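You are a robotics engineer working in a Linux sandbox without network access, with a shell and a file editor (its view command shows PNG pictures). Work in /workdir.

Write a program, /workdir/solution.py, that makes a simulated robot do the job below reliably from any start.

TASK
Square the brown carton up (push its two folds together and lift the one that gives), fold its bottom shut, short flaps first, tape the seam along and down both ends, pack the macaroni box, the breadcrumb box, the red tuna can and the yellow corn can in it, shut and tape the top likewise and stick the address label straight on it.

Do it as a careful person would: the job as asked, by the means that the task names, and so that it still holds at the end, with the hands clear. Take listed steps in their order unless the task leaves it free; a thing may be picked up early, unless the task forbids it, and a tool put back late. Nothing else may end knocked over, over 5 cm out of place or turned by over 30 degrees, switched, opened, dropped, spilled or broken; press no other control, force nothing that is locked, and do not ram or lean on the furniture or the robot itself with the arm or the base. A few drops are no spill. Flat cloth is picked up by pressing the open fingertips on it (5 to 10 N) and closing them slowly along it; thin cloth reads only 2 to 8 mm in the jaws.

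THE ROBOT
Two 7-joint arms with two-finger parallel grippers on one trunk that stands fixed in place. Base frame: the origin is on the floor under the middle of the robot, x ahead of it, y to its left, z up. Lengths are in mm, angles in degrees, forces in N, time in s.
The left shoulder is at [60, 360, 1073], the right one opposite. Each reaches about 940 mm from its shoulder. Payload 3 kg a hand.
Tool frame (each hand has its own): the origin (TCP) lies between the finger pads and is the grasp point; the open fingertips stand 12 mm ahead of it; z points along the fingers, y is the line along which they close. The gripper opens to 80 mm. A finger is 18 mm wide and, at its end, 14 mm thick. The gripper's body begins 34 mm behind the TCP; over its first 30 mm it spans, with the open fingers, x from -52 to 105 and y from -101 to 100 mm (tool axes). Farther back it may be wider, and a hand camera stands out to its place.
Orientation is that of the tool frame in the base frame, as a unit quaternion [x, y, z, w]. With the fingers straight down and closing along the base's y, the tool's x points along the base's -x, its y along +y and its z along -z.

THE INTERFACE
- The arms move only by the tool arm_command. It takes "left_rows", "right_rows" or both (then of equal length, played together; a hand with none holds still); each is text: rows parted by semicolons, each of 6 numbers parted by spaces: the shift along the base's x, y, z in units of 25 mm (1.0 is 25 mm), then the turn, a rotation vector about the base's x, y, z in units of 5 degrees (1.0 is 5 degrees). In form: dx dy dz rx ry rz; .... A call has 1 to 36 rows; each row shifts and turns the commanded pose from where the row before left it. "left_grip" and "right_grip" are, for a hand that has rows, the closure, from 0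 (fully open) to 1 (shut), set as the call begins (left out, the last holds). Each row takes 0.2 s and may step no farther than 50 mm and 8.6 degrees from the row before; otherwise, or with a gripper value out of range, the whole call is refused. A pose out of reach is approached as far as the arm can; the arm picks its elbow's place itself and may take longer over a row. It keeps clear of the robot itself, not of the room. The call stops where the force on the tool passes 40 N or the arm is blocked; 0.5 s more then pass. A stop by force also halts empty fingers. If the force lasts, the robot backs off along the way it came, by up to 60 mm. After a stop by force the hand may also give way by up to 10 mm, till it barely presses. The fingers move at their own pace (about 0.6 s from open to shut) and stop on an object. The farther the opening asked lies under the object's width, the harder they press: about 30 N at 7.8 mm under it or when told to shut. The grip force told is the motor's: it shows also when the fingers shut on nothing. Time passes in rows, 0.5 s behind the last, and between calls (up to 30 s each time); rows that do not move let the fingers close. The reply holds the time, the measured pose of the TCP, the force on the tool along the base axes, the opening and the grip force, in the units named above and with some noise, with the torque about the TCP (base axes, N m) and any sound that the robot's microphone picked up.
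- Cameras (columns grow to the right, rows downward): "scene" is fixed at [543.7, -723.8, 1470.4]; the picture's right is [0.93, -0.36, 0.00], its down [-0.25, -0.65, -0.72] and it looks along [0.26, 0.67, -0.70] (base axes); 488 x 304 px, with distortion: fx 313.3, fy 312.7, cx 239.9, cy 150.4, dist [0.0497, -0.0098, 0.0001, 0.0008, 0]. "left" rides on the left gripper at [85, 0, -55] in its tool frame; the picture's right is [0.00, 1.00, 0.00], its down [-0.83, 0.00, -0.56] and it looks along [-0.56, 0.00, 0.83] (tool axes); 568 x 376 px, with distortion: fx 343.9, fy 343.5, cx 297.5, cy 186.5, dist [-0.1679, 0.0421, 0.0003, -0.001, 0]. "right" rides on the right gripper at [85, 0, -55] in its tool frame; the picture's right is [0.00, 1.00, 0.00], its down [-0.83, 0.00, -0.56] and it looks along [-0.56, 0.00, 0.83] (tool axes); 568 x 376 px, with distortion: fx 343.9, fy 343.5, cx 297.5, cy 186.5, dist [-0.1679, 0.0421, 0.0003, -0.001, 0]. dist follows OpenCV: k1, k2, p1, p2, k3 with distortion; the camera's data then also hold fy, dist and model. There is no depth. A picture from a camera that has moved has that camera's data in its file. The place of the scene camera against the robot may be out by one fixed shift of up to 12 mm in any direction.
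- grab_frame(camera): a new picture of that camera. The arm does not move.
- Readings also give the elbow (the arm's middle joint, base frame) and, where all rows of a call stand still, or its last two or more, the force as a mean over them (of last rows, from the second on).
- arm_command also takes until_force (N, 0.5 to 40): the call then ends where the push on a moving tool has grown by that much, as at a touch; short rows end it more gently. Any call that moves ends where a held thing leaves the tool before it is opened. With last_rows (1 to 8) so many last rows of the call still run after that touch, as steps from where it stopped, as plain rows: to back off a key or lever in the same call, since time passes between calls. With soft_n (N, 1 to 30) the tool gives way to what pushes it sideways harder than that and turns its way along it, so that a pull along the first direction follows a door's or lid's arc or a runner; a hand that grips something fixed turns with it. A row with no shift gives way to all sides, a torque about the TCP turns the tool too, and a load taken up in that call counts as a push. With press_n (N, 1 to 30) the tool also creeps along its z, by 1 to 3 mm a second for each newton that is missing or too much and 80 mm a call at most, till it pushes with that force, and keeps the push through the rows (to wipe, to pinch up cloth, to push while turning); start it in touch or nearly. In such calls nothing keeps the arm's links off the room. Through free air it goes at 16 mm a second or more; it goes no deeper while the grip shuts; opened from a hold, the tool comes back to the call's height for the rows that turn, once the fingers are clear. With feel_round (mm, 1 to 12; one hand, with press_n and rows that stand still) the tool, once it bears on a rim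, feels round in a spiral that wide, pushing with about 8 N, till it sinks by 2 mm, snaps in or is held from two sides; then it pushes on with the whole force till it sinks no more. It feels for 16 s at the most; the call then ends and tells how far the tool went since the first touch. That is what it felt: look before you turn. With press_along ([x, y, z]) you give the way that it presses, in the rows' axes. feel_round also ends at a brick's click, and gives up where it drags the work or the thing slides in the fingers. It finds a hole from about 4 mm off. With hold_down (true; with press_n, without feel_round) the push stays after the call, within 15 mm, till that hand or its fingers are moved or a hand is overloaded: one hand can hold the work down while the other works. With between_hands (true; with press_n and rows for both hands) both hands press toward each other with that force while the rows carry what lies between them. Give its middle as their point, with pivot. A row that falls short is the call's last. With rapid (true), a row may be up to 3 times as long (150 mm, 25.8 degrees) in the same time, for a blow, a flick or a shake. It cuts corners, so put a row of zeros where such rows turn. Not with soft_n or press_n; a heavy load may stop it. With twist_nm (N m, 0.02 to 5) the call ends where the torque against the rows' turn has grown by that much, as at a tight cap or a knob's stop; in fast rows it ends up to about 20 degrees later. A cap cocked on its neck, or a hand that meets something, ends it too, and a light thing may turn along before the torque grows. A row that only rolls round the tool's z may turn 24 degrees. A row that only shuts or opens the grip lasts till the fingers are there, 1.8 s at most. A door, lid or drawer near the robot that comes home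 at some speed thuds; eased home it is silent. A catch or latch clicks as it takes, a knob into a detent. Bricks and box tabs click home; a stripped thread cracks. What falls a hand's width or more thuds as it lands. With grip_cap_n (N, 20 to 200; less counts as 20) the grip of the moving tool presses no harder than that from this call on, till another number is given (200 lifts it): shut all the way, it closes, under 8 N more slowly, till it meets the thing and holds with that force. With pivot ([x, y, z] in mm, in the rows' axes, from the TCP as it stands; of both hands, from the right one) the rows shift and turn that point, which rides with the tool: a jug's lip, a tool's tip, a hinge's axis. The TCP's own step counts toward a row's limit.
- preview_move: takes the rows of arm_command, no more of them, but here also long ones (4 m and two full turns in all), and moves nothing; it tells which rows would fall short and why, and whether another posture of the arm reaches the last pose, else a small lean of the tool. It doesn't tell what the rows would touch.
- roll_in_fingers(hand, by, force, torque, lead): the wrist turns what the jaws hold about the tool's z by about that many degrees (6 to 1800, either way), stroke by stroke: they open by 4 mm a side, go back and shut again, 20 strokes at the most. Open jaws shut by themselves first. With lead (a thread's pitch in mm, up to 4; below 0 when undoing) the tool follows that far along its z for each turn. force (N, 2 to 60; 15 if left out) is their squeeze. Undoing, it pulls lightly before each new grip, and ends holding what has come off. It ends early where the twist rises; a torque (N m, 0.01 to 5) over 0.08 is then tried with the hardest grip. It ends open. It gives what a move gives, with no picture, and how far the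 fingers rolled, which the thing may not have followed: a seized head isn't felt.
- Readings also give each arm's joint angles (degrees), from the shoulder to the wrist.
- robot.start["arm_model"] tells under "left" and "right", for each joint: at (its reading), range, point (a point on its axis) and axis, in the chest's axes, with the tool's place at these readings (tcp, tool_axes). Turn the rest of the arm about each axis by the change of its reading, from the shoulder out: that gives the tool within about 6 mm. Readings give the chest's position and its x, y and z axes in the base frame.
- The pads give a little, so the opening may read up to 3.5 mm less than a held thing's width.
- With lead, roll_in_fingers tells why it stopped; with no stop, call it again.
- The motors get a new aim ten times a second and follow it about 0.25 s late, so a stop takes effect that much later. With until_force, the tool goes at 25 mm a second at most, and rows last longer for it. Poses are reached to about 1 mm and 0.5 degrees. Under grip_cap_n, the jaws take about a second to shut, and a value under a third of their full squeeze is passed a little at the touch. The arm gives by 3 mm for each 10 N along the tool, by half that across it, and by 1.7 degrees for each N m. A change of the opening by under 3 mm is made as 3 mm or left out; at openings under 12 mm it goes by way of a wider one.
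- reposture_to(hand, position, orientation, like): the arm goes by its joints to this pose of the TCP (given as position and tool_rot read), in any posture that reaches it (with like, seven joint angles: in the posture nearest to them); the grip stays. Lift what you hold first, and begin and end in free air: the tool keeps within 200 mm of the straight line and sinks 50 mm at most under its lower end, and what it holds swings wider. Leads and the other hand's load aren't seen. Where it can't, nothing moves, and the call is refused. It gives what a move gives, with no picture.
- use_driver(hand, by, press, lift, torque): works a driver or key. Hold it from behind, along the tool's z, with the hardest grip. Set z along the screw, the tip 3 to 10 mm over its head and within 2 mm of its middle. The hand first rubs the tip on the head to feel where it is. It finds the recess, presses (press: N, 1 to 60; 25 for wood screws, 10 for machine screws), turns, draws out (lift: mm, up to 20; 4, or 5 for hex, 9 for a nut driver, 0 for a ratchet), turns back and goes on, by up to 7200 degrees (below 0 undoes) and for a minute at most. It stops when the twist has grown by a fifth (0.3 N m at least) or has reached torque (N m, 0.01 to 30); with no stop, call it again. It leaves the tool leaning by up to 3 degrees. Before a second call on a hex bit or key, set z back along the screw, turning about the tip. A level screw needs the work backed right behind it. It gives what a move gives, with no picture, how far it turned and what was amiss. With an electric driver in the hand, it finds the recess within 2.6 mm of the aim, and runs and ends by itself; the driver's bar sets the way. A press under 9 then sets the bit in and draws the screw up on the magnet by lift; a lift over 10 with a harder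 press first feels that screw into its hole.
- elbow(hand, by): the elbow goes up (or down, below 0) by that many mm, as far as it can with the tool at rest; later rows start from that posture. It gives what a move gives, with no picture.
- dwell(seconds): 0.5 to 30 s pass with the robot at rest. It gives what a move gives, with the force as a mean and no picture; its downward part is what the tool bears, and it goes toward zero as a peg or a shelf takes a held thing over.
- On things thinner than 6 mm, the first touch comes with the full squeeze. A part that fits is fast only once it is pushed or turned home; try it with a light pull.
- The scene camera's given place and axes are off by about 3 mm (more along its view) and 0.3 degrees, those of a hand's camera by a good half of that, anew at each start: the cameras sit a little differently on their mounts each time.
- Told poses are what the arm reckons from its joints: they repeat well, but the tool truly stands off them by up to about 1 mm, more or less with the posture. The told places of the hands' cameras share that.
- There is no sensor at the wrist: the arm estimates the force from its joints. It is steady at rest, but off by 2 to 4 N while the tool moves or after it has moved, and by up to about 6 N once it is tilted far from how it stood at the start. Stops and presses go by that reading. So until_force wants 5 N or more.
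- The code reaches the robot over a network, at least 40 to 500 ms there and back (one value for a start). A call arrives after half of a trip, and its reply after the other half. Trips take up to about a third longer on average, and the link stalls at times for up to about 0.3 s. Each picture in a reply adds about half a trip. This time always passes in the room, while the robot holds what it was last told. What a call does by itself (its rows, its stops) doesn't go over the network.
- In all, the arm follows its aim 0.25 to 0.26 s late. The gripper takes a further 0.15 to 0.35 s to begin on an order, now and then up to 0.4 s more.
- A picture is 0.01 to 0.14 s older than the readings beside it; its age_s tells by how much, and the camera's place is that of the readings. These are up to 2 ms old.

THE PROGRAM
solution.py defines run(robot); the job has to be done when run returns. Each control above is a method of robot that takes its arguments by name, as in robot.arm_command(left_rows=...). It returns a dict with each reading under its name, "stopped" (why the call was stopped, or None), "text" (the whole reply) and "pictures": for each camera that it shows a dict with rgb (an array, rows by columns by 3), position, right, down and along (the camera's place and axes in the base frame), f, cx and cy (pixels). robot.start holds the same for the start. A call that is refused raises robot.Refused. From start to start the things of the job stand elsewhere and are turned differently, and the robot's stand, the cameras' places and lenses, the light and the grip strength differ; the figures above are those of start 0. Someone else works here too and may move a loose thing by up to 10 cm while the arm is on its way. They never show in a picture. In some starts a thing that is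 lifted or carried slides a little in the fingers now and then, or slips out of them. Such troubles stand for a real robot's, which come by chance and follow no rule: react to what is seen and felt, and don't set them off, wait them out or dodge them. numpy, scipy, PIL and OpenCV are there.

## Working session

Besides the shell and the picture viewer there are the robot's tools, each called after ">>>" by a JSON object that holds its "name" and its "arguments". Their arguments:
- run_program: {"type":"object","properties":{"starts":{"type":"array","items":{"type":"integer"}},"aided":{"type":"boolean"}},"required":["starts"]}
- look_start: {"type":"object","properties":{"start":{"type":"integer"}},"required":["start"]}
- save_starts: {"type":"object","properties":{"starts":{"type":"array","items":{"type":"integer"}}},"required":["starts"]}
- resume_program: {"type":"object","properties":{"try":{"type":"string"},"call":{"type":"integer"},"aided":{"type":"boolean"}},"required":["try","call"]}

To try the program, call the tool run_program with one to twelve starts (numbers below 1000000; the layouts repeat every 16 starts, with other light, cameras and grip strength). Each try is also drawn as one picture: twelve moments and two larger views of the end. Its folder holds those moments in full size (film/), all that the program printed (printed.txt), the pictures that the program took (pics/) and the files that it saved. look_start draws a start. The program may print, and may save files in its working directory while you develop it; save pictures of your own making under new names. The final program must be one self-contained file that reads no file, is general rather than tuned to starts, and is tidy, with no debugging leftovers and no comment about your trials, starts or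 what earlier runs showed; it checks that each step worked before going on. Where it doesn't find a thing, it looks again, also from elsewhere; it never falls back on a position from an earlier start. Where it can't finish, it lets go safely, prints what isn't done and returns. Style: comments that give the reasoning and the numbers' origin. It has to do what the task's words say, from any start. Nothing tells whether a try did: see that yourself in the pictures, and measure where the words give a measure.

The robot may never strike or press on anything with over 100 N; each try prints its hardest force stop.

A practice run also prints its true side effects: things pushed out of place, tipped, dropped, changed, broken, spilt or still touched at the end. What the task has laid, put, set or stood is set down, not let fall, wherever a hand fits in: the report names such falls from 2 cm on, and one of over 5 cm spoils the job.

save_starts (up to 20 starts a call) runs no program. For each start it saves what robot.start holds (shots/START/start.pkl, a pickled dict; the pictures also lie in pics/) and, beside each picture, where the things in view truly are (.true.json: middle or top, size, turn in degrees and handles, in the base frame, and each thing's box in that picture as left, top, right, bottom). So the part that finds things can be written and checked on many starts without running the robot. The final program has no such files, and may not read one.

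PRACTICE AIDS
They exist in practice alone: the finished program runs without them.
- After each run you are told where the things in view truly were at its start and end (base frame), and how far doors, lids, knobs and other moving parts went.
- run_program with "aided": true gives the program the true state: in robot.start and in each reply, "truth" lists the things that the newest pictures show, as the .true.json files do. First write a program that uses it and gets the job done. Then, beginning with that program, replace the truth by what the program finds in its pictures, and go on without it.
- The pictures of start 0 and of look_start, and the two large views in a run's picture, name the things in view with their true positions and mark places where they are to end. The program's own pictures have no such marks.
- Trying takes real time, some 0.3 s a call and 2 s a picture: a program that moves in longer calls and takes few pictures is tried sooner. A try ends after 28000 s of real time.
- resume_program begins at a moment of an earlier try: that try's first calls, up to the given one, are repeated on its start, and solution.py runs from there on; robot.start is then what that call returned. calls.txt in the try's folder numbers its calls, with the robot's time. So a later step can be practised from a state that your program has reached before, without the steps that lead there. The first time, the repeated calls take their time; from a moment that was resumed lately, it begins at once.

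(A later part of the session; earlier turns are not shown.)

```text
truly, parts that move: brown carton back bottom flap turns from 90 (shut) to 0 (open) degrees: 0 at the start, 0 to 0 on the way, 0 at the end; brown carton back wall turns from 90 (shut) to 0 (open) degrees: 178 at the start, 178 to 178 on the way, 178 at the end; brown carton front bottom flap turns from 90 (shut) to 0 (open) degrees: 0 at the start, 0 to 0.1 on the way, 0.1 at the end; brown carton left bottom flap turns from 90 (shut) to 0 (open) degrees: 0 at the start, 0 to 0 on the way, 0 at the end; brown carton left wall turns from 90 (shut) to 0 (open) degrees: 2 at the start, 2 to 2 on the way, 2 at the end; brown carton back top flap turns from 90 (shut) to 0 (open) degrees: 0 at the start, 0 to 0 on the way, 0 at the end; brown carton front top flap turns from 90 (shut) to 0 (open) degrees: 0 at the start, 0 to 0 on the way, 0 at the end; brown carton right bottom flap turns from 90 (shut) to 0 (open) degrees: -0 at the start, -0 to -0 on the way, -0 at the end
FAILED make room for the carton the macaroni box is out of reach
BAD 0 'NoneType' object has no attribute 'origin'

start 644: the program ran to its end; ended at 577 s after 238 calls; force stops 0; side effects: kit tape gun on the floor; picture: runs/106_start644/film.png
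truly, at the start (base frame, mm): macaroni box middle [924.0, -263.0, 770.0], turned -142.0 degrees; brown carton inside top [678.0, -325.0, 828.0], turned -90.0 degrees; breadcrumb box middle [924.0, -450.0, 767.0], turned 175.0 degrees; red tuna can middle [765.0, -9.0, 769.0], turned 10.0 degrees; yellow corn can middle [605.0, -130.0, 771.0], turned -32.0 degrees; address label middle [848.0, -55.0, 825.0], turned -90.0 degrees; brown carton back bottom flap middle [634.0, -475.0, 761.0], turned to 0.0 degrees (shut 90.0, open 0.0); brown carton right bottom flap middle [638.0, -510.0, 754.0], turned to -0.0 degrees (shut 90.0, open 0.0); brown carton front bottom flap middle [634.0, -325.0, 752.0], turned to 0.0 degrees (shut 90.0, open 0.0); brown carton left bottom flap middle [638.0, -290.0, 758.0], turned to 0.0 degrees (shut 90.0, open 0.0); brown carton back wall middle [723.0, -475.0, 761.0], turned to 178.0 degrees (shut 90.0, open 0.0); brown carton left wall middle [723.0, -290.0, 758.0], turned to 2.0 degrees (shut 90.0, open 0.0); brown carton back top flap middle [812.0, -475.0, 761.0], turned to 0.0 degrees (shut 90.0, open 0.0); brown carton front top flap middle [812.0, -325.0, 752.0], turned to 0.0 degrees (shut 90.0, open 0.0); red tape gun middle [747.0, -696.0, 779.0], turned 10.0 degrees; brown carton left top flap middle [808.0, -290.0, 758.0], turned to 0.0 degrees (shut 90.0, open 0.0)
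truly, at the end (base frame, mm): brown carton middle [681.0, -215.0, 876.0], turned 12.0 degrees; macaroni box middle [829.0, -347.0, 804.0], turned -90.0 degrees; brown carton inside top [665.0, -140.0, 921.0], turned 12.0 degrees; breadcrumb box middle [828.0, -346.0, 767.0], turned 90.0 degrees; red tuna can middle [675.0, 6.0, 769.0], turned 100.0 degrees; yellow corn can middle [585.0, 6.0, 771.0], turned -31.0 degrees; address label middle [848.0, -55.0, 825.0], turned -90.0 degrees; brown carton front bottom flap middle [673.0, -178.0, 927.0], turned to 90.2 degrees (shut 90.0, open 0.0); brown carton back bottom flap middle [664.0, -101.0, 927.0], turned to 90.3 degrees (shut 90.0, open 0.0); brown carton back wall middle [656.0, -63.0, 876.0], turned to 92.5 degrees (shut 90.0, open 0.0); brown carton left bottom flap middle [597.0, -156.0, 923.0], turned to 90.0 degrees (shut 90.0, open 0.0); brown carton left wall middle [559.0, -162.0, 876.0], turned to 87.5 degrees (shut 90.0, open 0.0); brown carton right bottom flap middle [740.0, -123.0, 923.0], turned to 90.0 degrees (shut 90.0, open 0.0); brown carton back top flap middle [656.0, -64.0, 788.0], turned to 1.5 degrees (shut 90.0, open 0.0); brown carton front top flap middle [681.0, -215.0, 788.0], turned to -0.2 degrees (shut 90.0, open 0.0); brown carton right wall middle [778.0, -117.0, 876.0], turned to 87.5 degrees (shut 90.0, open 0.0)
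truly, parts that move: brown carton back bottom flap turns from 90 (shut) to 0 (open) degrees: 0 at the start, -63.4 to 90.3 on the way, 90.3 at the end; brown carton right bottom flap turns from 90 (shut) to 0 (open) degrees: -0 at the start, -1.3 to 128.4 on the way, 90 at the end; brown carton front bottom flap turns from 90 (shut) to 0 (open) degrees: 0 at the start, -64.3 to 90.3 on the way, 90.2 at the end; brown carton left bottom flap turns from 90 (shut) to 0 (open) degrees: 0 at the start, 0 to 128.1 on the way, 90 at the end; brown carton back wall turns from 90 (shut) to 0 (open) degrees: 178 at the start, 45 to 178 on the way, 92.5 at the end; brown carton left wall turns from 90 (shut) to 0 (open) degrees: 2 at the start, 2 to 135 on the way, 87.5 at the end; brown carton back top flap turns from 90 (shut) to 0 (open) degrees: 0 at the start, -1.4 to 1.7 on the way, 1.5 at the end; brown carton front top flap turns from 90 (shut) to 0 (open) degrees: 0 at the start, -0.2 to 1.8 on the way, -0.2 at the end
The right hand has lost what it held.
The right hand has lost what it held.
The right hand has lost what it held.
BAD 1 did not see the tape gun

start 645: the program ran to its end; ended at 727 s after 308 calls; force stops 1, the hardest at 40 N; side effects: none; picture: runs/106_start645/film.png
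truly, at the start (base frame, mm): brown carton middle [723.0, -225.0, 752.0], turned -90.0 degrees; macaroni box middle [919.0, -110.0, 770.0], turned 51.0 degrees; brown carton inside top [678.0, -225.0, 828.0], turned -90.0 degrees; breadcrumb box middle [939.0, -292.0, 767.0], turned -68.0 degrees; red tuna can middle [752.0, 11.0, 769.0], turned -93.0 degrees; yellow corn can middle [634.0, 60.0, 771.0], turned 133.0 degrees; address label middle [848.0, 45.0, 825.0], turned -90.0 degrees; brown carton back bottom flap middle [634.0, -375.0, 761.0], turned to 0.0 degrees (shut 90.0, open 0.0); brown carton right bottom flap middle [638.0, -410.0, 754.0], turned to -0.0 degrees (shut 90.0, open 0.0); brown carton front bottom flap middle [634.0, -225.0, 752.0], turned to 0.0 degrees (shut 90.0, open 0.0); brown carton left bottom flap middle [638.0, -190.0, 758.0], turned to 0.0 degrees (shut 90.0, open 0.0); label feeder middle [874.0, 45.0, 787.0], turned -90.0 degrees; brown carton back wall middle [723.0, -375.0, 761.0], turned to 178.0 degrees (shut 90.0, open 0.0); brown carton right wall middle [723.0, -411.0, 754.0], turned to 2.0 degrees (shut 90.0, open 0.0); brown carton left wall middle [723.0, -190.0, 758.0], turned to 2.0 degrees (shut 90.0, open 0.0)
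truly, at the end (base frame, mm): brown carton middle [668.0, -254.0, 876.0], turned 1.0 degrees; macaroni box middle [829.0, -321.0, 804.0], turned 91.0 degrees; brown carton inside top [667.0, -178.0, 921.0], turned 1.0 degrees; breadcrumb box middle [826.0, -319.0, 767.0], turned 91.0 degrees; red tuna can middle [719.0, 64.0, 769.0], turned -124.0 degrees; yellow corn can middle [634.0, 60.0, 771.0], turned 133.0 degrees; address label middle [848.0, 45.0, 825.0], turned -90.0 degrees; red tape gun middle [752.0, -595.0, 779.0], turned 10.0 degrees; wooden linen tray middle [803.0, -858.0, 767.0], turned -90.0 degrees; brown carton back wall middle [671.0, -101.0, 876.0], turned to 92.5 degrees (shut 90.0, open 0.0); brown carton back bottom flap middle [672.0, -139.0, 927.0], turned to 90.3 degrees (shut 90.0, open 0.0); brown carton front top flap middle [668.0, -254.0, 788.0], turned to 0.3 degrees (shut 90.0, open 0.0); brown carton left bottom flap middle [596.0, -181.0, 923.0], turned to 90.0 degrees (shut 90.0, open 0.0); brown carton front bottom flap middle [667.0, -216.0, 927.0], turned to 90.2 degrees (shut 90.0, open 0.0); brown carton left wall middle [558.0, -180.0, 876.0], turned to 87.5 degrees (shut 90.0, open 0.0); brown carton back top flap middle [671.0, -101.0, 788.0], turned to 1.1 degrees (shut 90.0, open 0.0)
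truly, parts that move: brown carton back bottom flap turns from 90 (shut) to 0 (open) degrees: 0 at the start, -61.9 to 90.3 on the way, 90.3 at the end; brown carton right bottom flap turns from 90 (shut) to 0 (open) degrees: -0 at the start, -1.9 to 128.4 on the way, 90 at the end; brown carton front bottom flap turns from 90 (shut) to 0 (open) degrees: 0 at the start, -63.5 to 90.3 on the way, 90.2 at the end; brown carton left bottom flap turns from 90 (shut) to 0 (open) degrees: 0 at the start, 0 to 118.6 on the way, 90 at the end; brown carton back wall turns from 90 (shut) to 0 (open) degrees: 178 at the start, 45 to 178 on the way, 92.5 at the end; brown carton right wall turns from 90 (shut) to 0 (open) degrees: 2 at the start, 2 to 135 on the way, 87.5 at the end; brown carton left wall turns from 90 (shut) to 0 (open) degrees: 2 at the start, 2 to 135 on the way, 87.5 at the end; brown carton back top flap turns from 90 (shut) to 0 (open) degrees: 0 at the start, -0.2 to 1.4 on the way, 1.1 at the end
The right hand has lost what it held.
The right hand has lost what it held.
The right hand has lost what it held.
The right hand has lost what it held.
The right hand has lost what it held.
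The right hand has lost what it held.

start 647: the program ran to its end; ended at 492 s after 211 calls; force stops 0; side effects: none; picture: runs/106_start647/film.png
truly, at the start (base frame, mm): brown carton middle [735.0, -298.0, 752.0], turned -92.0 degrees; macaroni box middle [924.0, -173.0, 770.0], turned -70.0 degrees; brown carton inside top [690.0, -297.0, 828.0], turned -92.0 degrees; breadcrumb box middle [925.0, -389.0, 767.0], turned 1.0 degrees; red tuna can middle [634.0, -107.0, 769.0], turned 131.0 degrees; yellow corn can middle [668.0, 37.0, 771.0], turned -89.0 degrees; address label middle [839.0, -8.0, 825.0], turned -85.0 degrees; label feeder middle [865.0, -5.0, 787.0], turned -85.0 degrees; brown carton front bottom flap middle [646.0, -295.0, 752.0], turned to 0.0 degrees (shut 90.0, open 0.0); brown carton left bottom flap middle [651.0, -260.0, 758.0], turned to 0.0 degrees (shut 90.0, open 0.0); brown carton back bottom flap middle [641.0, -445.0, 761.0], turned to 0.0 degrees (shut 90.0, open 0.0); brown carton right bottom flap middle [644.0, -480.0, 754.0], turned to -0.0 degrees (shut 90.0, open 0.0)
truly, at the end (base frame, mm): brown carton middle [595.0, -240.0, 876.0], turned -12.0 degrees; macaroni box middle [811.0, -354.0, 804.0], turned -76.0 degrees; brown carton inside top [611.0, -164.0, 921.0], turned -12.0 degrees; breadcrumb box middle [824.0, -331.0, 767.0], turned -90.0 degrees; red tuna can middle [583.0, 53.0, 769.0], turned 146.0 degrees; yellow corn can middle [668.0, 37.0, 771.0], turned -89.0 degrees; address label middle [839.0, -8.0, 825.0], turned -85.0 degrees; brown carton front bottom flap middle [603.0, -202.0, 927.0], turned to 90.2 degrees (shut 90.0, open 0.0); brown carton right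 bottom flap middle [687.0, -179.0, 923.0], turned to 90.0 degrees (shut 90.0, open 0.0); brown carton back bottom flap middle [626.0, -128.0, 927.0], turned to 90.3 degrees (shut 90.0, open 0.0); brown carton right wall middle [724.0, -188.0, 876.0], turned to 87.4 degrees (shut 90.0, open 0.0); brown carton back wall middle [633.0, -91.0, 876.0], turned to 92.6 degrees (shut 90.0, open 0.0); brown carton left bottom flap middle [542.0, -151.0, 923.0], turned to 90.0 degrees (shut 90.0, open 0.0); brown carton left wall middle [505.0, -142.0, 876.0], turned to 87.4 degrees (shut 90.0, open 0.0); brown carton front top flap middle [596.0, -239.0, 788.0], turned to 1.1 degrees (shut 90.0, open 0.0); brown carton back top flap middle [633.0, -91.0, 788.0], turned to 1.3 degrees (shut 90.0, open 0.0)
truly, parts that move: brown carton front bottom flap turns from 90 (shut) to 0 (open) degrees: 0 at the start, -63.7 to 90.3 on the way, 90.2 at the end; brown carton left bottom flap turns from 90 (shut) to 0 (open) degrees: 0 at the start, 0 to 125.4 on the way, 90 at the end; brown carton back bottom flap turns from 90 (shut) to 0 (open) degrees: 0 at the start, -62.7 to 90.3 on the way, 90.3 at the end; brown carton right bottom flap turns from 90 (shut) to 0 (open) degrees: -0 at the start, -1 to 128.3 on the way, 90 at the end; brown carton back wall turns from 90 (shut) to 0 (open) degrees: 178 at the start, 45 to 178 on the way, 92.6 at the end; brown carton left wall turns from 90 (shut) to 0 (open) degrees: 2 at the start, 2 to 135 on the way, 87.4 at the end; brown carton back top flap turns from 90 (shut) to 0 (open) degrees: 0 at the start, 0 to 1.4 on the way, 1.3 at the end; brown carton left top flap turns from 90 (shut) to 0 (open) degrees: 0 at the start, 0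 to 0.1 on the way, 0.1 at the end
The right hand has lost what it held.
The right hand has lost what it held.
BAD 1 did not see the tape gun

start 648: the program ran to its end; ended at 454 s after 186 calls; force stops 0; side effects: none; picture: runs/106_start648/film.png
truly, at the start (base frame, mm): brown carton middle [706.0, -48.0, 752.0], turned -94.0 degrees; macaroni box middle [913.0, -88.0, 770.0], turned 174.0 degrees; brown carton inside top [661.0, -44.0, 828.0], turned -94.0 degrees; breadcrumb box middle [882.0, -182.0, 767.0], turned 9.0 degrees; red tuna can middle [649.0, 137.0, 769.0], turned 130.0 degrees; yellow corn can middle [915.0, 127.0, 771.0], turned 164.0 degrees; address label middle [756.0, 235.0, 825.0], turned -74.0 degrees; brown carton right bottom flap middle [607.0, -226.0, 754.0], turned to -0.0 degrees (shut 90.0, open 0.0); brown carton back bottom flap middle [606.0, -190.0, 761.0], turned to 0.0 degrees (shut 90.0, open 0.0); brown carton back wall middle [694.0, -197.0, 761.0], turned to 178.0 degrees (shut 90.0, open 0.0); label feeder middle [781.0, 242.0, 787.0], turned -74.0 degrees; brown carton back top flap middle [783.0, -204.0, 761.0], turned to 0.0 degrees (shut 90.0, open 0.0); red tape gun middle [809.0, -371.0, 779.0], turned 6.0 degrees; brown carton front bottom flap middle [617.0, -41.0, 752.0], turned to 0.0 degrees (shut 90.0, open 0.0); brown carton left bottom flap middle [624.0, -6.0, 758.0], turned to 0.0 degrees (shut 90.0, open 0.0); brown carton left wall middle [708.0, -13.0, 758.0], turned to 2.0 degrees (shut 90.0, open 0.0)
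truly, at the end (base frame, mm): brown carton middle [633.0, -74.0, 876.0], turned -6.0 degrees; macaroni box middle [665.0, -163.0, 770.0], turned 145.0 degrees; brown carton inside top [641.0, 2.0, 921.0], turned -6.0 degrees; breadcrumb box middle [818.0, -185.0, 767.0], turned 84.0 degrees; red tuna can middle [644.0, 180.0, 769.0], turned -140.0 degrees; yellow corn can middle [585.0, 241.0, 771.0], turned -76.0 degrees; address label middle [756.0, 235.0, 825.0], turned -74.0 degrees; brown carton back bottom flap middle [651.0, 40.0, 927.0], turned to 90.3 degrees (shut 90.0, open 0.0); brown carton back wall middle [655.0, 78.0, 876.0], turned to 92.4 degrees (shut 90.0, open 0.0); brown carton left bottom flap middle [571.0, 8.0, 923.0], turned to 90.0 degrees (shut 90.0, open 0.0); brown carton left wall middle [533.0, 13.0, 876.0], turned to 87.6 degrees (shut 90.0, open 0.0); brown carton front bottom flap middle [637.0, -36.0, 927.0], turned to 90.2 degrees (shut 90.0, open 0.0); brown carton right bottom flap middle [718.0, -4.0, 923.0], turned to 90.0 degrees (shut 90.0, open 0.0); brown carton back top flap middle [655.0, 77.0, 788.0], turned to 1.6 degrees (shut 90.0, open 0.0); label feeder middle [781.0, 242.0, 787.0], turned -74.0 degrees; brown carton left top flap middle [533.0, 13.0, 792.0], turned to -0.0 degrees (shut 90.0, open 0.0)
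truly, parts that move: brown carton right bottom flap turns from 90 (shut) to 0 (open) degrees: -0 at the start, -0.7 to 127.4 on the way, 90 at the end; brown carton back bottom flap turns from 90 (shut) to 0 (open) degrees: 0 at the start, -63.5 to 90.3 on the way, 90.3 at the end; brown carton back wall turns from 90 (shut) to 0 (open) degrees: 178 at the start, 45 to 178 on the way, 92.4 at the end; brown carton back top flap turns from 90 (shut) to 0 (open) degrees: 0 at the start, 0 to 1.6 on the way, 1.6 at the end; brown carton front bottom flap turns from 90 (shut) to 0 (open) degrees: 0 at the start, -64.2 to 90.3 on the way, 90.2 at the end; brown carton left bottom flap turns from 90 (shut) to 0 (open) degrees: 0 at the start, 0 to 127.6 on the way, 90 at the end; brown carton left wall turns from 90 (shut) to 0 (open) degrees: 2 at the start, 2 to 135 on the way, 87.6 at the end; brown carton right wall turns from 90 (shut) to 0 (open) degrees: 2 at the start, 2 to 135 on the way, 87.6 at the end
The right hand has lost what it held.
BAD 0 the tape gun lies out of reach

start 651: the program ran to its end; ended at 453 s after 177 calls; force stops 0; side effects: kit tape gun on the floor; picture: runs/106_start651/film.png
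truly, at the start (base frame, mm): brown carton middle [723.0, -125.0, 752.0], turned -90.0 degrees; macaroni box middle [917.0, -98.0, 770.0], turned 162.0 degrees; brown carton inside top [678.0, -125.0, 828.0], turned -90.0 degrees; breadcrumb box middle [922.0, -239.0, 767.0], turned 145.0 degrees; red tuna can middle [578.0, 109.0, 769.0], turned 2.0 degrees; yellow corn can middle [645.0, 199.0, 771.0], turned 38.0 degrees; address label middle [848.0, 145.0, 825.0], turned -90.0 degrees; brown carton back bottom flap middle [634.0, -275.0, 761.0], turned to 0.0 degrees (shut 90.0, open 0.0); brown carton right bottom flap middle [638.0, -310.0, 754.0], turned to -0.0 degrees (shut 90.0, open 0.0); brown carton back wall middle [723.0, -275.0, 761.0], turned to 178.0 degrees (shut 90.0, open 0.0); brown carton right wall middle [723.0, -310.0, 754.0], turned to 2.0 degrees (shut 90.0, open 0.0); brown carton front bottom flap middle [634.0, -125.0, 752.0], turned to 0.0 degrees (shut 90.0, open 0.0); brown carton left bottom flap middle [638.0, -90.0, 758.0], turned to 0.0 degrees (shut 90.0, open 0.0); brown carton back top flap middle [812.0, -275.0, 761.0], turned to 0.0 degrees (shut 90.0, open 0.0); brown carton right top flap middle [808.0, -310.0, 754.0], turned to -0.0 degrees (shut 90.0, open 0.0); brown carton left wall middle [723.0, -90.0, 758.0], turned to 2.0 degrees (shut 90.0, open 0.0)
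truly, at the end (base frame, mm): brown carton middle [670.0, -203.0, 876.0], turned 1.0 degrees; macaroni box middle [828.0, -271.0, 804.0], turned -93.0 degrees; brown carton inside top [669.0, -126.0, 921.0], turned 1.0 degrees; breadcrumb box middle [826.0, -271.0, 767.0], turned -91.0 degrees; red tuna can middle [578.0, 109.0, 769.0], turned 2.0 degrees; yellow corn can middle [645.0, 199.0, 771.0], turned 38.0 degrees; address label middle [848.0, 145.0, 825.0], turned -90.0 degrees; brown carton front bottom flap middle [669.0, -165.0, 927.0], turned to 90.2 degrees (shut 90.0, open 0.0); brown carton left bottom flap middle [598.0, -129.0, 923.0], turned to 90.0 degrees (shut 90.0, open 0.0); brown carton back wall middle [673.0, -49.0, 876.0], turned to 92.2 degrees (shut 90.0, open 0.0); brown carton back bottom flap middle [674.0, -88.0, 927.0], turned to 90.3 degrees (shut 90.0, open 0.0); brown carton right bottom flap middle [745.0, -124.0, 923.0], turned to 90.0 degrees (shut 90.0, open 0.0); brown carton left wall middle [560.0, -128.0, 876.0], turned to 87.8 degrees (shut 90.0, open 0.0); brown carton front top flap middle [670.0, -203.0, 788.0], turned to -0.0 degrees (shut 90.0, open 0.0); brown carton right wall middle [783.0, -125.0, 876.0], turned to 87.8 degrees (shut 90.0, open 0.0); brown carton back top flap middle [673.0, -51.0, 788.0], turned to 1.9 degrees (shut 90.0, open 0.0)
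truly, parts that move: brown carton back bottom flap turns from 90 (shut) to 0 (open) degrees: 0 at the start, -62.9 to 90.3 on the way, 90.3 at the end; brown carton right bottom flap turns from 90 (shut) to 0 (open) degrees: -0 at the start, -1.8 to 128.4 on the way, 90 at the end; brown carton back wall turns from 90 (shut) to 0 (open) degrees: 178 at the start, 45 to 178 on the way, 92.2 at the end; brown carton right wall turns from 90 (shut) to 0 (open) degrees: 2 at the start, 2 to 135 on the way, 87.8 at the end; brown carton front bottom flap turns from 90 (shut) to 0 (open) degrees: 0 at the start, -63 to 90.3 on the way, 90.2 at the end; brown carton left bottom flap turns from 90 (shut) to 0 (open) degrees: 0 at the start, 0 to 123.4 on the way, 90 at the end; brown carton back top flap turns from 90 (shut) to 0 (open) degrees: 0 at the start, 0 to 1.9 on the way, 1.9 at the end; brown carton right top flap turns from 90 (shut) to 0 (open) degrees: -0 at the start, -0 to -0 on the way, -0 at the end
The right hand has lost what it held.
The right hand has lost what it held.
BAD 0 did not see the tape gun

start 653: the program ran to its end; ended at 510 s after 234 calls; force stops 0; side effects: none; picture: runs/106_start653/film.png
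truly, at the start (base frame, mm): brown carton middle [732.0, -185.0, 752.0], turned -95.0 degrees; macaroni box middle [910.0, -82.0, 770.0], turned 84.0 degrees; brown carton inside top [688.0, -181.0, 828.0], turned -95.0 degrees; breadcrumb box middle [894.0, -228.0, 767.0], turned 75.0 degrees; red tuna can middle [649.0, 52.0, 769.0], turned 90.0 degrees; yellow corn can middle [742.0, -1.0, 771.0], turned 24.0 degrees; address label middle [902.0, 77.0, 825.0], turned -109.0 degrees; brown carton back bottom flap middle [630.0, -326.0, 761.0], turned to 0.0 degrees (shut 90.0, open 0.0); brown carton right bottom flap middle [630.0, -361.0, 754.0], turned to -0.0 degrees (shut 90.0, open 0.0); brown carton back wall middle [718.0, -334.0, 761.0], turned to 178.0 degrees (shut 90.0, open 0.0); brown carton right wall middle [715.0, -369.0, 754.0], turned to 2.0 degrees (shut 90.0, open 0.0); brown carton front bottom flap middle [644.0, -177.0, 752.0], turned to 0.0 degrees (shut 90.0, open 0.0); brown carton left bottom flap middle [651.0, -142.0, 758.0], turned to 0.0 degrees (shut 90.0, open 0.0); red tape gun middle [742.0, -518.0, 779.0], turned 9.0 degrees; brown carton back top flap middle [806.0, -343.0, 761.0], turned to 0.0 degrees (shut 90.0, open 0.0); brown carton left wall middle [735.0, -150.0, 758.0], turned to 2.0 degrees (shut 90.0, open 0.0)
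truly, at the end (base frame, mm): brown carton middle [627.0, -257.0, 876.0], turned 3.0 degrees; macaroni box middle [826.0, -323.0, 804.0], turned 91.0 degrees; brown carton inside top [622.0, -180.0, 921.0], turned 3.0 degrees; breadcrumb box middle [825.0, -321.0, 767.0], turned 90.0 degrees; red tuna can middle [649.0, 52.0, 769.0], turned 90.0 degrees; yellow corn can middle [582.0, 105.0, 771.0], turned 86.0 degrees; address label middle [902.0, 77.0, 825.0], turned -109.0 degrees; brown carton front bottom flap middle [624.0, -218.0, 927.0], turned to 90.2 degrees (shut 90.0, open 0.0); brown carton right bottom flap middle [699.0, -174.0, 923.0], turned to 90.0 degrees (shut 90.0, open 0.0); brown carton left bottom flap middle [552.0, -185.0, 923.0], turned to 90.0 degrees (shut 90.0, open 0.0); brown carton back bottom flap middle [626.0, -141.0, 927.0], turned to 90.3 degrees (shut 90.0, open 0.0); brown carton back wall middle [624.0, -103.0, 876.0], turned to 92.6 degrees (shut 90.0, open 0.0); brown carton right wall middle [737.0, -173.0, 876.0], turned to 87.4 degrees (shut 90.0, open 0.0); brown carton left wall middle [514.0, -186.0, 876.0], turned to 87.4 degrees (shut 90.0, open 0.0); brown carton front top flap middle [626.0, -256.0, 788.0], turned to 0.5 degrees (shut 90.0, open 0.0); brown carton back top flap middle [624.0, -104.0, 788.0], turned to 1.3 degrees (shut 90.0, open 0.0)
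truly, parts that move: brown carton back bottom flap turns from 90 (shut) to 0 (open) degrees: 0 at the start, -62.7 to 90.3 on the way, 90.3 at the end; brown carton right bottom flap turns from 90 (shut) to 0 (open) degrees: -0 at the start, -0.1 to 124.1 on the way, 90 at the end; brown carton back wall turns from 90 (shut) to 0 (open) degrees: 178 at the start, 45 to 178 on the way, 92.6 at the end; brown carton right wall turns from 90 (shut) to 0 (open) degrees: 2 at the start, 2 to 135 on the way, 87.4 at the end; brown carton front bottom flap turns from 90 (shut) to 0 (open) degrees: 0 at the start, -63.4 to 90.3 on the way, 90.2 at the end; brown carton left bottom flap turns from 90 (shut) to 0 (open) degrees: 0 at the start, 0 to 128.2 on the way, 90 at the end; brown carton back top flap turns from 90 (shut) to 0 (open) degrees: 0 at the start, -0.8 to 1.5 on the way, 1.3 at the end; brown carton left wall turns from 90 (shut) to 0 (open) degrees: 2 at the start, 2 to 135 on the way, 87.4 at the end
The right hand has lost what it held.
The right hand has lost what it held.
BAD 1 the tape gun lies out of reach

start 654: the program ran to its end; ended at 477 s after 186 calls; force stops 0; side effects: none; picture: runs/106_start654/film.png
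truly, at the start (base frame, mm): brown carton middle [723.0, -225.0, 752.0], turned -90.0 degrees; macaroni box middle [900.0, -194.0, 770.0], turned 89.0 degrees; brown carton inside top [678.0, -225.0, 828.0], turned -90.0 degrees; breadcrumb box middle [900.0, -381.0, 767.0], turned 116.0 degrees; red tuna can middle [606.0, 68.0, 769.0], turned 83.0 degrees; yellow corn can middle [596.0, -59.0, 771.0], turned -109.0 degrees; address label middle [848.0, 45.0, 825.0], turned -90.0 degrees; brown carton back bottom flap middle [634.0, -375.0, 761.0], turned to 0.0 degrees (shut 90.0, open 0.0); brown carton right bottom flap middle [638.0, -410.0, 754.0], turned to -0.0 degrees (shut 90.0, open 0.0); brown carton front bottom flap middle [634.0, -225.0, 752.0], turned to 0.0 degrees (shut 90.0, open 0.0); brown carton back wall middle [723.0, -375.0, 761.0], turned to 178.0 degrees (shut 90.0, open 0.0); brown carton left bottom flap middle [638.0, -190.0, 758.0], turned to 0.0 degrees (shut 90.0, open 0.0); brown carton left wall middle [723.0, -190.0, 758.0], turned to 2.0 degrees (shut 90.0, open 0.0); brown carton back top flap middle [812.0, -375.0, 761.0], turned to 0.0 degrees (shut 90.0, open 0.0); red tape gun middle [747.0, -596.0, 779.0], turned 10.0 degrees; label feeder middle [874.0, 45.0, 787.0], turned -90.0 degrees
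truly, at the end (base frame, mm): brown carton middle [670.0, -259.0, 876.0], turned 2.0 degrees; macaroni box middle [825.0, -322.0, 804.0], turned 96.0 degrees; brown carton inside top [667.0, -182.0, 921.0], turned 2.0 degrees; breadcrumb box middle [825.0, -321.0, 767.0], turned -88.0 degrees; red tuna can middle [606.0, 68.0, 769.0], turned 83.0 degrees; yellow corn can middle [689.0, 75.0, 771.0], turned -48.0 degrees; address label middle [848.0, 45.0, 825.0], turned -90.0 degrees; brown carton front bottom flap middle [669.0, -221.0, 927.0], turned to 90.2 degrees (shut 90.0, open 0.0); brown carton left bottom flap middle [597.0, -186.0, 923.0], turned to 90.0 degrees (shut 90.0, open 0.0); brown carton right bottom flap middle [744.0, -178.0, 923.0], turned to 90.0 degrees (shut 90.0, open 0.0); brown carton back bottom flap middle [673.0, -143.0, 927.0], turned to 90.3 degrees (shut 90.0, open 0.0); brown carton left wall middle [559.0, -185.0, 876.0], turned to 87.4 degrees (shut 90.0, open 0.0); brown carton right wall middle [782.0, -178.0, 876.0], turned to 87.4 degrees (shut 90.0, open 0.0); brown carton back wall middle [671.0, -105.0, 876.0], turned to 92.6 degrees (shut 90.0, open 0.0); brown carton front top flap middle [670.0, -258.0, 788.0], turned to 0.6 degrees (shut 90.0, open 0.0); brown carton left top flap middle [559.0, -185.0, 792.0], turned to -0.0 degrees (shut 90.0, open 0.0)
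truly, parts that move: brown carton back bottom flap turns from 90 (shut) to 0 (open) degrees: 0 at the start, -62.5 to 90.3 on the way, 90.3 at the end; brown carton right bottom flap turns from 90 (shut) to 0 (open) degrees: -0 at the start, -1.3 to 126.3 on the way, 90 at the end; brown carton front bottom flap turns from 90 (shut) to 0 (open) degrees: 0 at the start, -63.5 to 90.3 on the way, 90.2 at the end; brown carton back wall turns from 90 (shut) to 0 (open) degrees: 178 at the start, 45 to 178 on the way, 92.6 at the end; brown carton left bottom flap turns from 90 (shut) to 0 (open) degrees: 0 at the start, 0 to 125.3 on the way, 90 at the end; brown carton left wall turns from 90 (shut) to 0 (open) degrees: 2 at the start, 2 to 135 on the way, 87.4 at the end; brown carton back top flap turns from 90 (shut) to 0 (open) degrees: 0 at the start, 0 to 1.2 on the way, 1.1 at the end; brown carton left top flap turns from 90 (shut) to 0 (open) degrees: 0 at the start, 0 to 0 on the way, -0 at the end
The right hand has lost what it held.
BAD 0 did not see the tape gun
```

```bash
cd /workdir; grep "SEE goods maca\|slide_goo\|slide_fla\|shift_go" runs/106_start643/log.txt | grep -v "^#[0-9]* t[0-9]* l " | sed 's/ F .* g\([0-9.]*\) q [-0-9 ]*/ g\1 /; s/  */ /g' | cut -c1-100 | tail -22; for d in runs/106_*; do echo "== $d"; grep "^CYCLE\|^DROP\|^ACT\|SEE fallen\|^OK\|^BAD\|left the tool" $d/log.txt | sed 's/ F .* g\([0-9.]*\) q [-0-9 ]*/ g\1 /; s/  */ /g' | cut -c1-90 | tr '\n' '|'; echo; done
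```

```text
#15 t54 r slide_goo:1174 e2.0/0.5 935.5 -194.2 812.8 g0.0 
#16 t55 r slide_goo:1175 e11.9/0.6 937.5 -194.3 799.5 g0.0 
#17 t62 r slide_goo:1176 e12.4/0.9 874.1 -209.7 799.5 g0.0 
#18 t65 r slide_goo:1180 e0.8/0.3 822.2 -220.5 868.2 g0.0 
#19 t66 r slide_goo:1181 e1.0/0.3 822.1 -220.1 868.3 g79.9 
#23 t70 r slide_goo:1174 e0.4/0.4 870.3 -209.9 811.0 g0.0 
#24 t72 r slide_goo:1175 e11.6/0.6 871.3 -209.8 799.4 g0.0 
#25 t76 r slide_goo:1176 e12.5/0.9 855.9 -236.7 799.5 g0.0 
#26 t78 r slide_goo:1180 e0.5/0.3 804.3 -249.3 867.8 g0.0 
#27 t79 r slide_goo:1181 e0.6/0.3 804.0 -249.2 867.9 g79.9 
#36 t96 r shift_goo:1121 e0.5/0.4 827.3 -169.1 805.3 g48.5 
#37 t98 r shift_goo:1121 e0.9/0.2 826.6 -170.2 780.1 g48.5 
#38 t99 r shift_goo:1121 e0.8/0.4 826.7 -170.1 780.1 g63.7 
#39 t100 r shift_goo:1123 e1.2/0.2 826.5 -170.2 849.2 g63.7 
SEE goods maca [893.4 36.3 750. ] y78.9 q0.99/1.00/91 
SEE goods maca [891.6 35.7 750. ] y79.1 q1.00/1.00/128 
SEE goods maca [950.4 48.6 750. ] y79.0 q1.00/1.00/125 
SEE goods maca [952.8 49.9 750. ] y78.6 q1.00/1.00/86 
 self.shift_goods(R, MACARONI, [lower.moved(0, 0, lower.size[2])])
 File "solution.py", line 1118, in shift_goods
 self.slide_goods(hand, name, spots, choose)
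 File "solution.py", line 1165, in slide_goods
== runs/106_start640
CYCLE 0 64|OK 0 no drop|CYCLE 1 28|DROP carton 27 [ 808.9 -228.6 1133.5] gap 0.0|SEE fallen NOT one picture does not show how high the tape gun lies|SEE fallen NOT did not see the tape gun|SEE fallen [ 907.1 -123.6 853. ] y34.4 p31.1 r92.4 |ACT topple_gun|SEE fallen NOT one picture does not show how high the tape gun lies|SEE fallen NOT did not see the tape gun|SEE fallen [991.1 -55.8 773.5] y41.5 p16.2 r104.7 |ACT topple_gun|SEE fallen NOT one picture does not show how high the tape gun lies|SEE fallen NOT did not see the tape gun|SEE fallen NOT did not see how the tape gun lies|BAD 1 did not see how the tape gun lies|
== runs/106_start642
CYCLE 0 9|DROP carton 8 [ 757.9 -471.9 1083.7] gap 0.0|SEE fallen NOT one picture does not show how high the tape gun lies|SEE fallen [ 727.4 -543.6 764.2] y-2.9 p-8.3 r87.5 |ACT topple_gun|SEE fallen NOT one picture does not show how high the tape gun lies|SEE fallen [ 730.5 -533.3 780.6] y15.3 p0.6 r0.1 |OK 0 dropped|CYCLE 1 30|DROP carton 29 [ 812.9 -215.4 1139.9] gap 0.0|SEE fallen NOT one picture does not show how high the tape gun lies|SEE fallen NOT did not see the tape gun|SEE fallen [997.5 -43.6 773.4] y379.5 p-0.7 r96.2 |ACT topple_gun|SEE fallen NOT one picture does not show how high the tape gun lies|SEE fallen NOT did not see the tape gun|SEE fallen [989.2 -57.8 758.1] y35.8 p16.3 r101.7 |ACT topple_gun|SEE fallen NOT one picture does not show how high the tape gun lies|SEE fallen [967.3 -84.2 777.2] y36.4 p14.9 r95.1 |ACT topple_gun|SEE fallen NOT one picture does not show how high the tape gun lies|SEE fallen NOT did not see the tape gun|SEE fallen [987.1 -60.9 765.3] y34.2 p12.8 r101.0 |ACT topple_gun|SEE fallen NOT one picture does not show how high the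 tape gun lies|SEE fallen NOT did not see the tape gun|SEE fallen [988.4 -60. 759.5] y36.0 p15.9 r100.8 |ACT topple_gun|SEE fallen NOT one picture does not show how high the tape gun lies|SEE fallen NOT did not see the tape gun|SEE fallen [979.2 -88.1 787.6] y16.7 p14.2 r11.6 |ACT swivel_gun|ACT slide_gun|BAD 1 the tape gun lies out of reach|
== runs/106_start643
CYCLE 0 27|BAD 0 'NoneType' object has no attribute 'origin'|
== runs/106_start644
CYCLE 0 54|DROP home 25 [ 716.2 -555.7 1032.6] gap 0.0|SEE fallen NOT one picture does not show how high the tape gun lies|SEE fallen [ 661. -572.3 781.6] y9.2 p0.5 r0.3 |#192 t491 r gun_to_ho:1664 e62.2/0.5 716.0 -556.9 876.2 g2.0 heard: thud | stopped in row |SEE fallen NOT one picture does not show how high the tape gun lies|SEE fallen [ 660. -607. 768.8] y14.1 p-6.6 r86.5 |ACT topple_gun|#199 t505 r topple_gu:1611 e17.5/10.8 744.2 -527.4 829.8 g59.7 stopped in row 9 (right han|SEE fallen NOT one picture does not show how high the tape gun lies|SEE fallen [ 651.8 -583.1 782.9] y30.5 p1.4 r-0.5 |OK 0 dropped|CYCLE 1 45|DROP home 16 [ 636.7 -453.6 1114.2] gap 0.0|SEE fallen NOT one picture does not show how high the tape gun lies|SEE fallen NOT did not see the tape gun|SEE fallen NOT did not see the tape gun|BAD 1 did not see the tape gun|
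== runs/106_start645
#42 t78 r pick:1082 e1.5/0.2 855.9 -242.5 866.3 g39.5 stopped in row 5 (right hand): the h|CYCLE 0 55|DROP home 1 [ 718.3 -574.3 811. ] gap 0.0|SEE fallen NOT one picture does not show how high the tape gun lies|SEE fallen [ 697.5 -580.7 782.6] y21.5 p0.5 r-1.4 |OK 0 dropped|CYCLE 1 10|DROP carton 6 [ 726.3 -505.1 1082.2] gap 0.0|SEE fallen NOT one picture does not show how high the tape gun lies|SEE fallen [ 631. -584.9 779.2] y-2.6 p0.3 r0.2 |OK 1 dropped|CYCLE 2 29|#247 t597 r gun_to_ca:1661 e372.4/116.6 721.7 -521.4 1078.3 g0.0 heard: thud | stopped in |SEE fallen NOT one picture does not show how high the tape gun lies|SEE fallen [ 697.4 -625. 782.5] y18.2 p0.9 r-0.8 |DROP carton 0 [ 752.1 -557.1 857.8] gap 0.0|SEE fallen NOT one picture does not show how high the tape gun lies|SEE fallen [ 696.2 -567.7 781.5] y15.3 p0.7 r-0.4 |OK 2 dropped|CYCLE 3 5|DROP carton 1 [ 716.5 -528.4 902. ] gap 0.0|SEE fallen NOT one picture does not show how high the tape gun lies|SEE fallen [ 665.1 -553.2 780.2] y4.6 p0.6 r0.1 |OK 3 dropped|
== runs/106_start647
CYCLE 0 14|DROP carton 10 [ 758.3 -443.5 1102.2] gap 0.0|SEE fallen NOT one picture does not show how high the tape gun lies|SEE fallen [ 588.4 -472.8 776.5] y-8.5 p0.3 r2.3 |OK 0 dropped|CYCLE 1 35|DROP carton 31 [ 813.9 -232.6 1144.7] gap 0.0|SEE fallen NOT one picture does not show how high the tape gun lies|SEE fallen NOT did not see the tape gun|SEE fallen NOT did not see the tape gun|BAD 1 did not see the tape gun|
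== runs/106_start648
CYCLE 0 14|DROP carton 13 [ 804.5 -202.5 1118.9] gap 0.0|SEE fallen NOT one picture does not show how high the tape gun lies|SEE fallen [839.6 15.5 796.2] y90.0 p17.8 r-137.6 |ACT swivel_gun|ACT slide_gun|BAD 0 the tape gun lies out of reach|
== runs/106_start651
#122 t324 r gun_to_ca:1661 e359.4/113.3 719.2 -459.2 1081.1 g0.0 heard: thud | stopped in |SEE fallen NOT one picture does not show how high the tape gun lies|SEE fallen [ 669. -539.5 780.7] y17.7 p0.8 r-1.2 |CYCLE 0 43|DROP home 19 [ 655.6 -403.8 1104.1] gap 0.0|SEE fallen NOT one picture does not show how high the tape gun lies|SEE fallen NOT did not see the tape gun|SEE fallen NOT did not see the tape gun|BAD 0 did not see the tape gun|
== runs/106_start653
CYCLE 0 5|DROP carton 4 [ 710.5 -528.1 1033. ] gap 0.0|SEE fallen NOT one picture does not show how high the tape gun lies|SEE fallen [ 652.5 -510. 777.7] y-3.0 p0.1 r1.4 |OK 0 dropped|CYCLE 1 20|DROP carton 19 [ 822.8 -200.8 1149.6] gap 0.0|SEE fallen NOT one picture does not show how high the tape gun lies|SEE fallen NOT did not see how the tape gun lies|SEE fallen [ 947.2 -202.6 793.3] y20.5 p-3.4 r-12.7 |ACT swivel_gun|ACT slide_gun|BAD 1 the tape gun lies out of reach|
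== runs/106_start654
CYCLE 0 23|DROP carton 19 [ 824.1 -202. 1149.6] gap 0.0|SEE fallen NOT one picture does not show how high the tape gun lies|SEE fallen NOT did not see the tape gun|SEE fallen NOT did not see the tape gun|BAD 0 did not see the tape gun|
```

```bash
cd /workdir && cat dev/final && dev/final && wc -l solution.py && awk '{ if (length($0)>m) m=length($0) } END {print m}' solution.py && diff <(cat /tmp/final_v4.py) solution.py | wc -l
```

```text
#!/usr/bin/env python3
"""final: build the final solution.py"""
import glob
s=open('/workdir/src/doc.txt').read()+'\n\n'.join(open(f).read() for f in sorted(glob.glob('/workdir/src/[a-z]_*.py')))
compile(s,'solution.py','exec'); open('/workdir/solution.py','w').write(s)
print(len(s.split('\n')),'lines, longest',max(map(len,s.split('\n'))))
1923 lines, longest 125
1922 solution.py
125
163
```

```bash
cd /workdir && grep -n "def \|^class " src/j_job.py | head -150
```

```text
8:def from_side(frame, hand, x, out, up, pitch, edge=-1, yaw=0):
14:def away(pose, by, aside):
19:def on_handle(gun, up=0, lean=GUN_LEAN):
25:class Job:
28:    def __init__(self, robot):
41:    def steps(self):
61:    def look(self, hand):
64:    def view(self, hand, target, along, tilt, distance):
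74:    def safe_height(self):
78:    def from_above(self, see, *known, which=(L, R)):
92:    def close_in(self, hand, see, known, hover):
106:    def take_stock(self, views):
119:    def stacked(self):
123:    def set_flat(self, flat):
127:    def look_at_carton(self, which=(L, R), along=45):
135:    def check_carton(self, long_flaps, short_flaps, which=(L, R), sides=(45, 30, 60)):
146:    def park(self, hand):
150:    def travel_alone(self, hand, pose, gap=80):
154:    def let_go(self):
170:    def attempt(self):
179:    def clearance(self, points, but, also=()):
182:    def fits(self, hand, pose, gap, but, aside=0, also=()):
191:    def still_there(self, hand, name):
206:    def pick(self, hand, name, choose, aside=0):
226:    def shift_goods(self, hand, name, spots):
231:        def cameras(thing):
234:        def grasps(thing):
241:        def gets_down(pose):
245:        def choose(thing):
269:    def waits(self, name):
272:    def slide_goods(self, to_hand, name, spots, choose):
279:        def on_top(beyond, hand, along, swerve, lean, by=0, up=0):
283:        def room(by):
288:        def free(moves):
291:        def ways(moves):
323:    def make_room(self):
352:    def choose_places(self):
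362:    def can_to_move(self):
375:    def in_the_way(self, can, spare):
381:    def stands_well(self, name, thing, spare):
388:    def good_spots(self, name):
401:    def slide_flat(self, goal):
417:    def square_up(self):
438:    def on_left_fold(self, push, up):
441:    def on_right_fold(self, angle, push=0, lower=0):
448:    def lift_fold(self):
453:        def left(push):
456:        def give_up():
482:    def bend_past_square(self, seconds):
487:        def pin(x, up):
498:    def quarter_turn(self, start, half, grip, roll, goal):
506:        def poses(angle, out, lift=0):
517:        def follow(*stages, **options):
530:    def upend(self):
537:    def fold_short_flaps(self, crease, long_flaps):
548:    def crease_together(self):
553:        def poses(inward, up, pitch):
556:        def follow(*stages, **options):
566:    def drag_carton(self, goal, long_flaps, short_flaps):
570:        def pinch(frame):
591:    def swing_round(self):
596:    def spread_long_flaps(self, angle, stays, short_flaps):
601:        def poses(out, up):
604:        def follow(*stages, **options):
619:    def shut_bottom(self):
623:    def on_long_flap(self, hand, angle, off=CARD):
632:    def shut_long_flaps(self, spread):
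649:    def shut_again(self):
656:    def across_seam(self, angle, up=0):
661:    def hold_shut(self):
671:    def tape(self):
700:    def carry_gun(self, way):
709:    def take_gun(self):
720:    def fits_on_gun(self, pose):
725:    def find_gun(self):
739:    def topple_gun(self, gun):
745:        def tipped(angle, up=85):
752:    def slide_gun(self, gun):
764:    def swivel_gun(self, gun):
771:        def raised(frame, angle, camera):
791:    def beside_carton(self, gun):
798:    def gun_to_carton(self):
802:    def gun_to_home(self):
808:    def roller(self, x, up, tilt, twist=0):
815:    def run_gun(self):
820:        def roll(*stages, **options):
845:    def stand_upright(self):
855:    def place_open_carton(self, goal):
860:    def packing_grasp(self, name, thing, rim, spare=0):
871:    def take(self, name):
887:    def pack(self, name, y, lay, colour, height, least):
892:        def at(x, up, roll=0):
919:    def pack_macaroni(self):
925:        def lay(at):
939:    def pack_breadcrumbs(self):
940:        def lay(at):
946:    def pack_can(self, name, y, least):
951:        def lay(at):
957:    def pack_tuna(self):
960:    def pack_corn(self):
963:    def shut_top(self):
967:    def crease_in_turn(self):
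971:        def push(end, angle, off=CARD):
985:    def stick_label(self):
1000:    def lay_label(self, top):
1004:        def pinch(frame, x, up):
1008:        def swung(angle, radius):
1012:        def dab(x, up, out=0):
```

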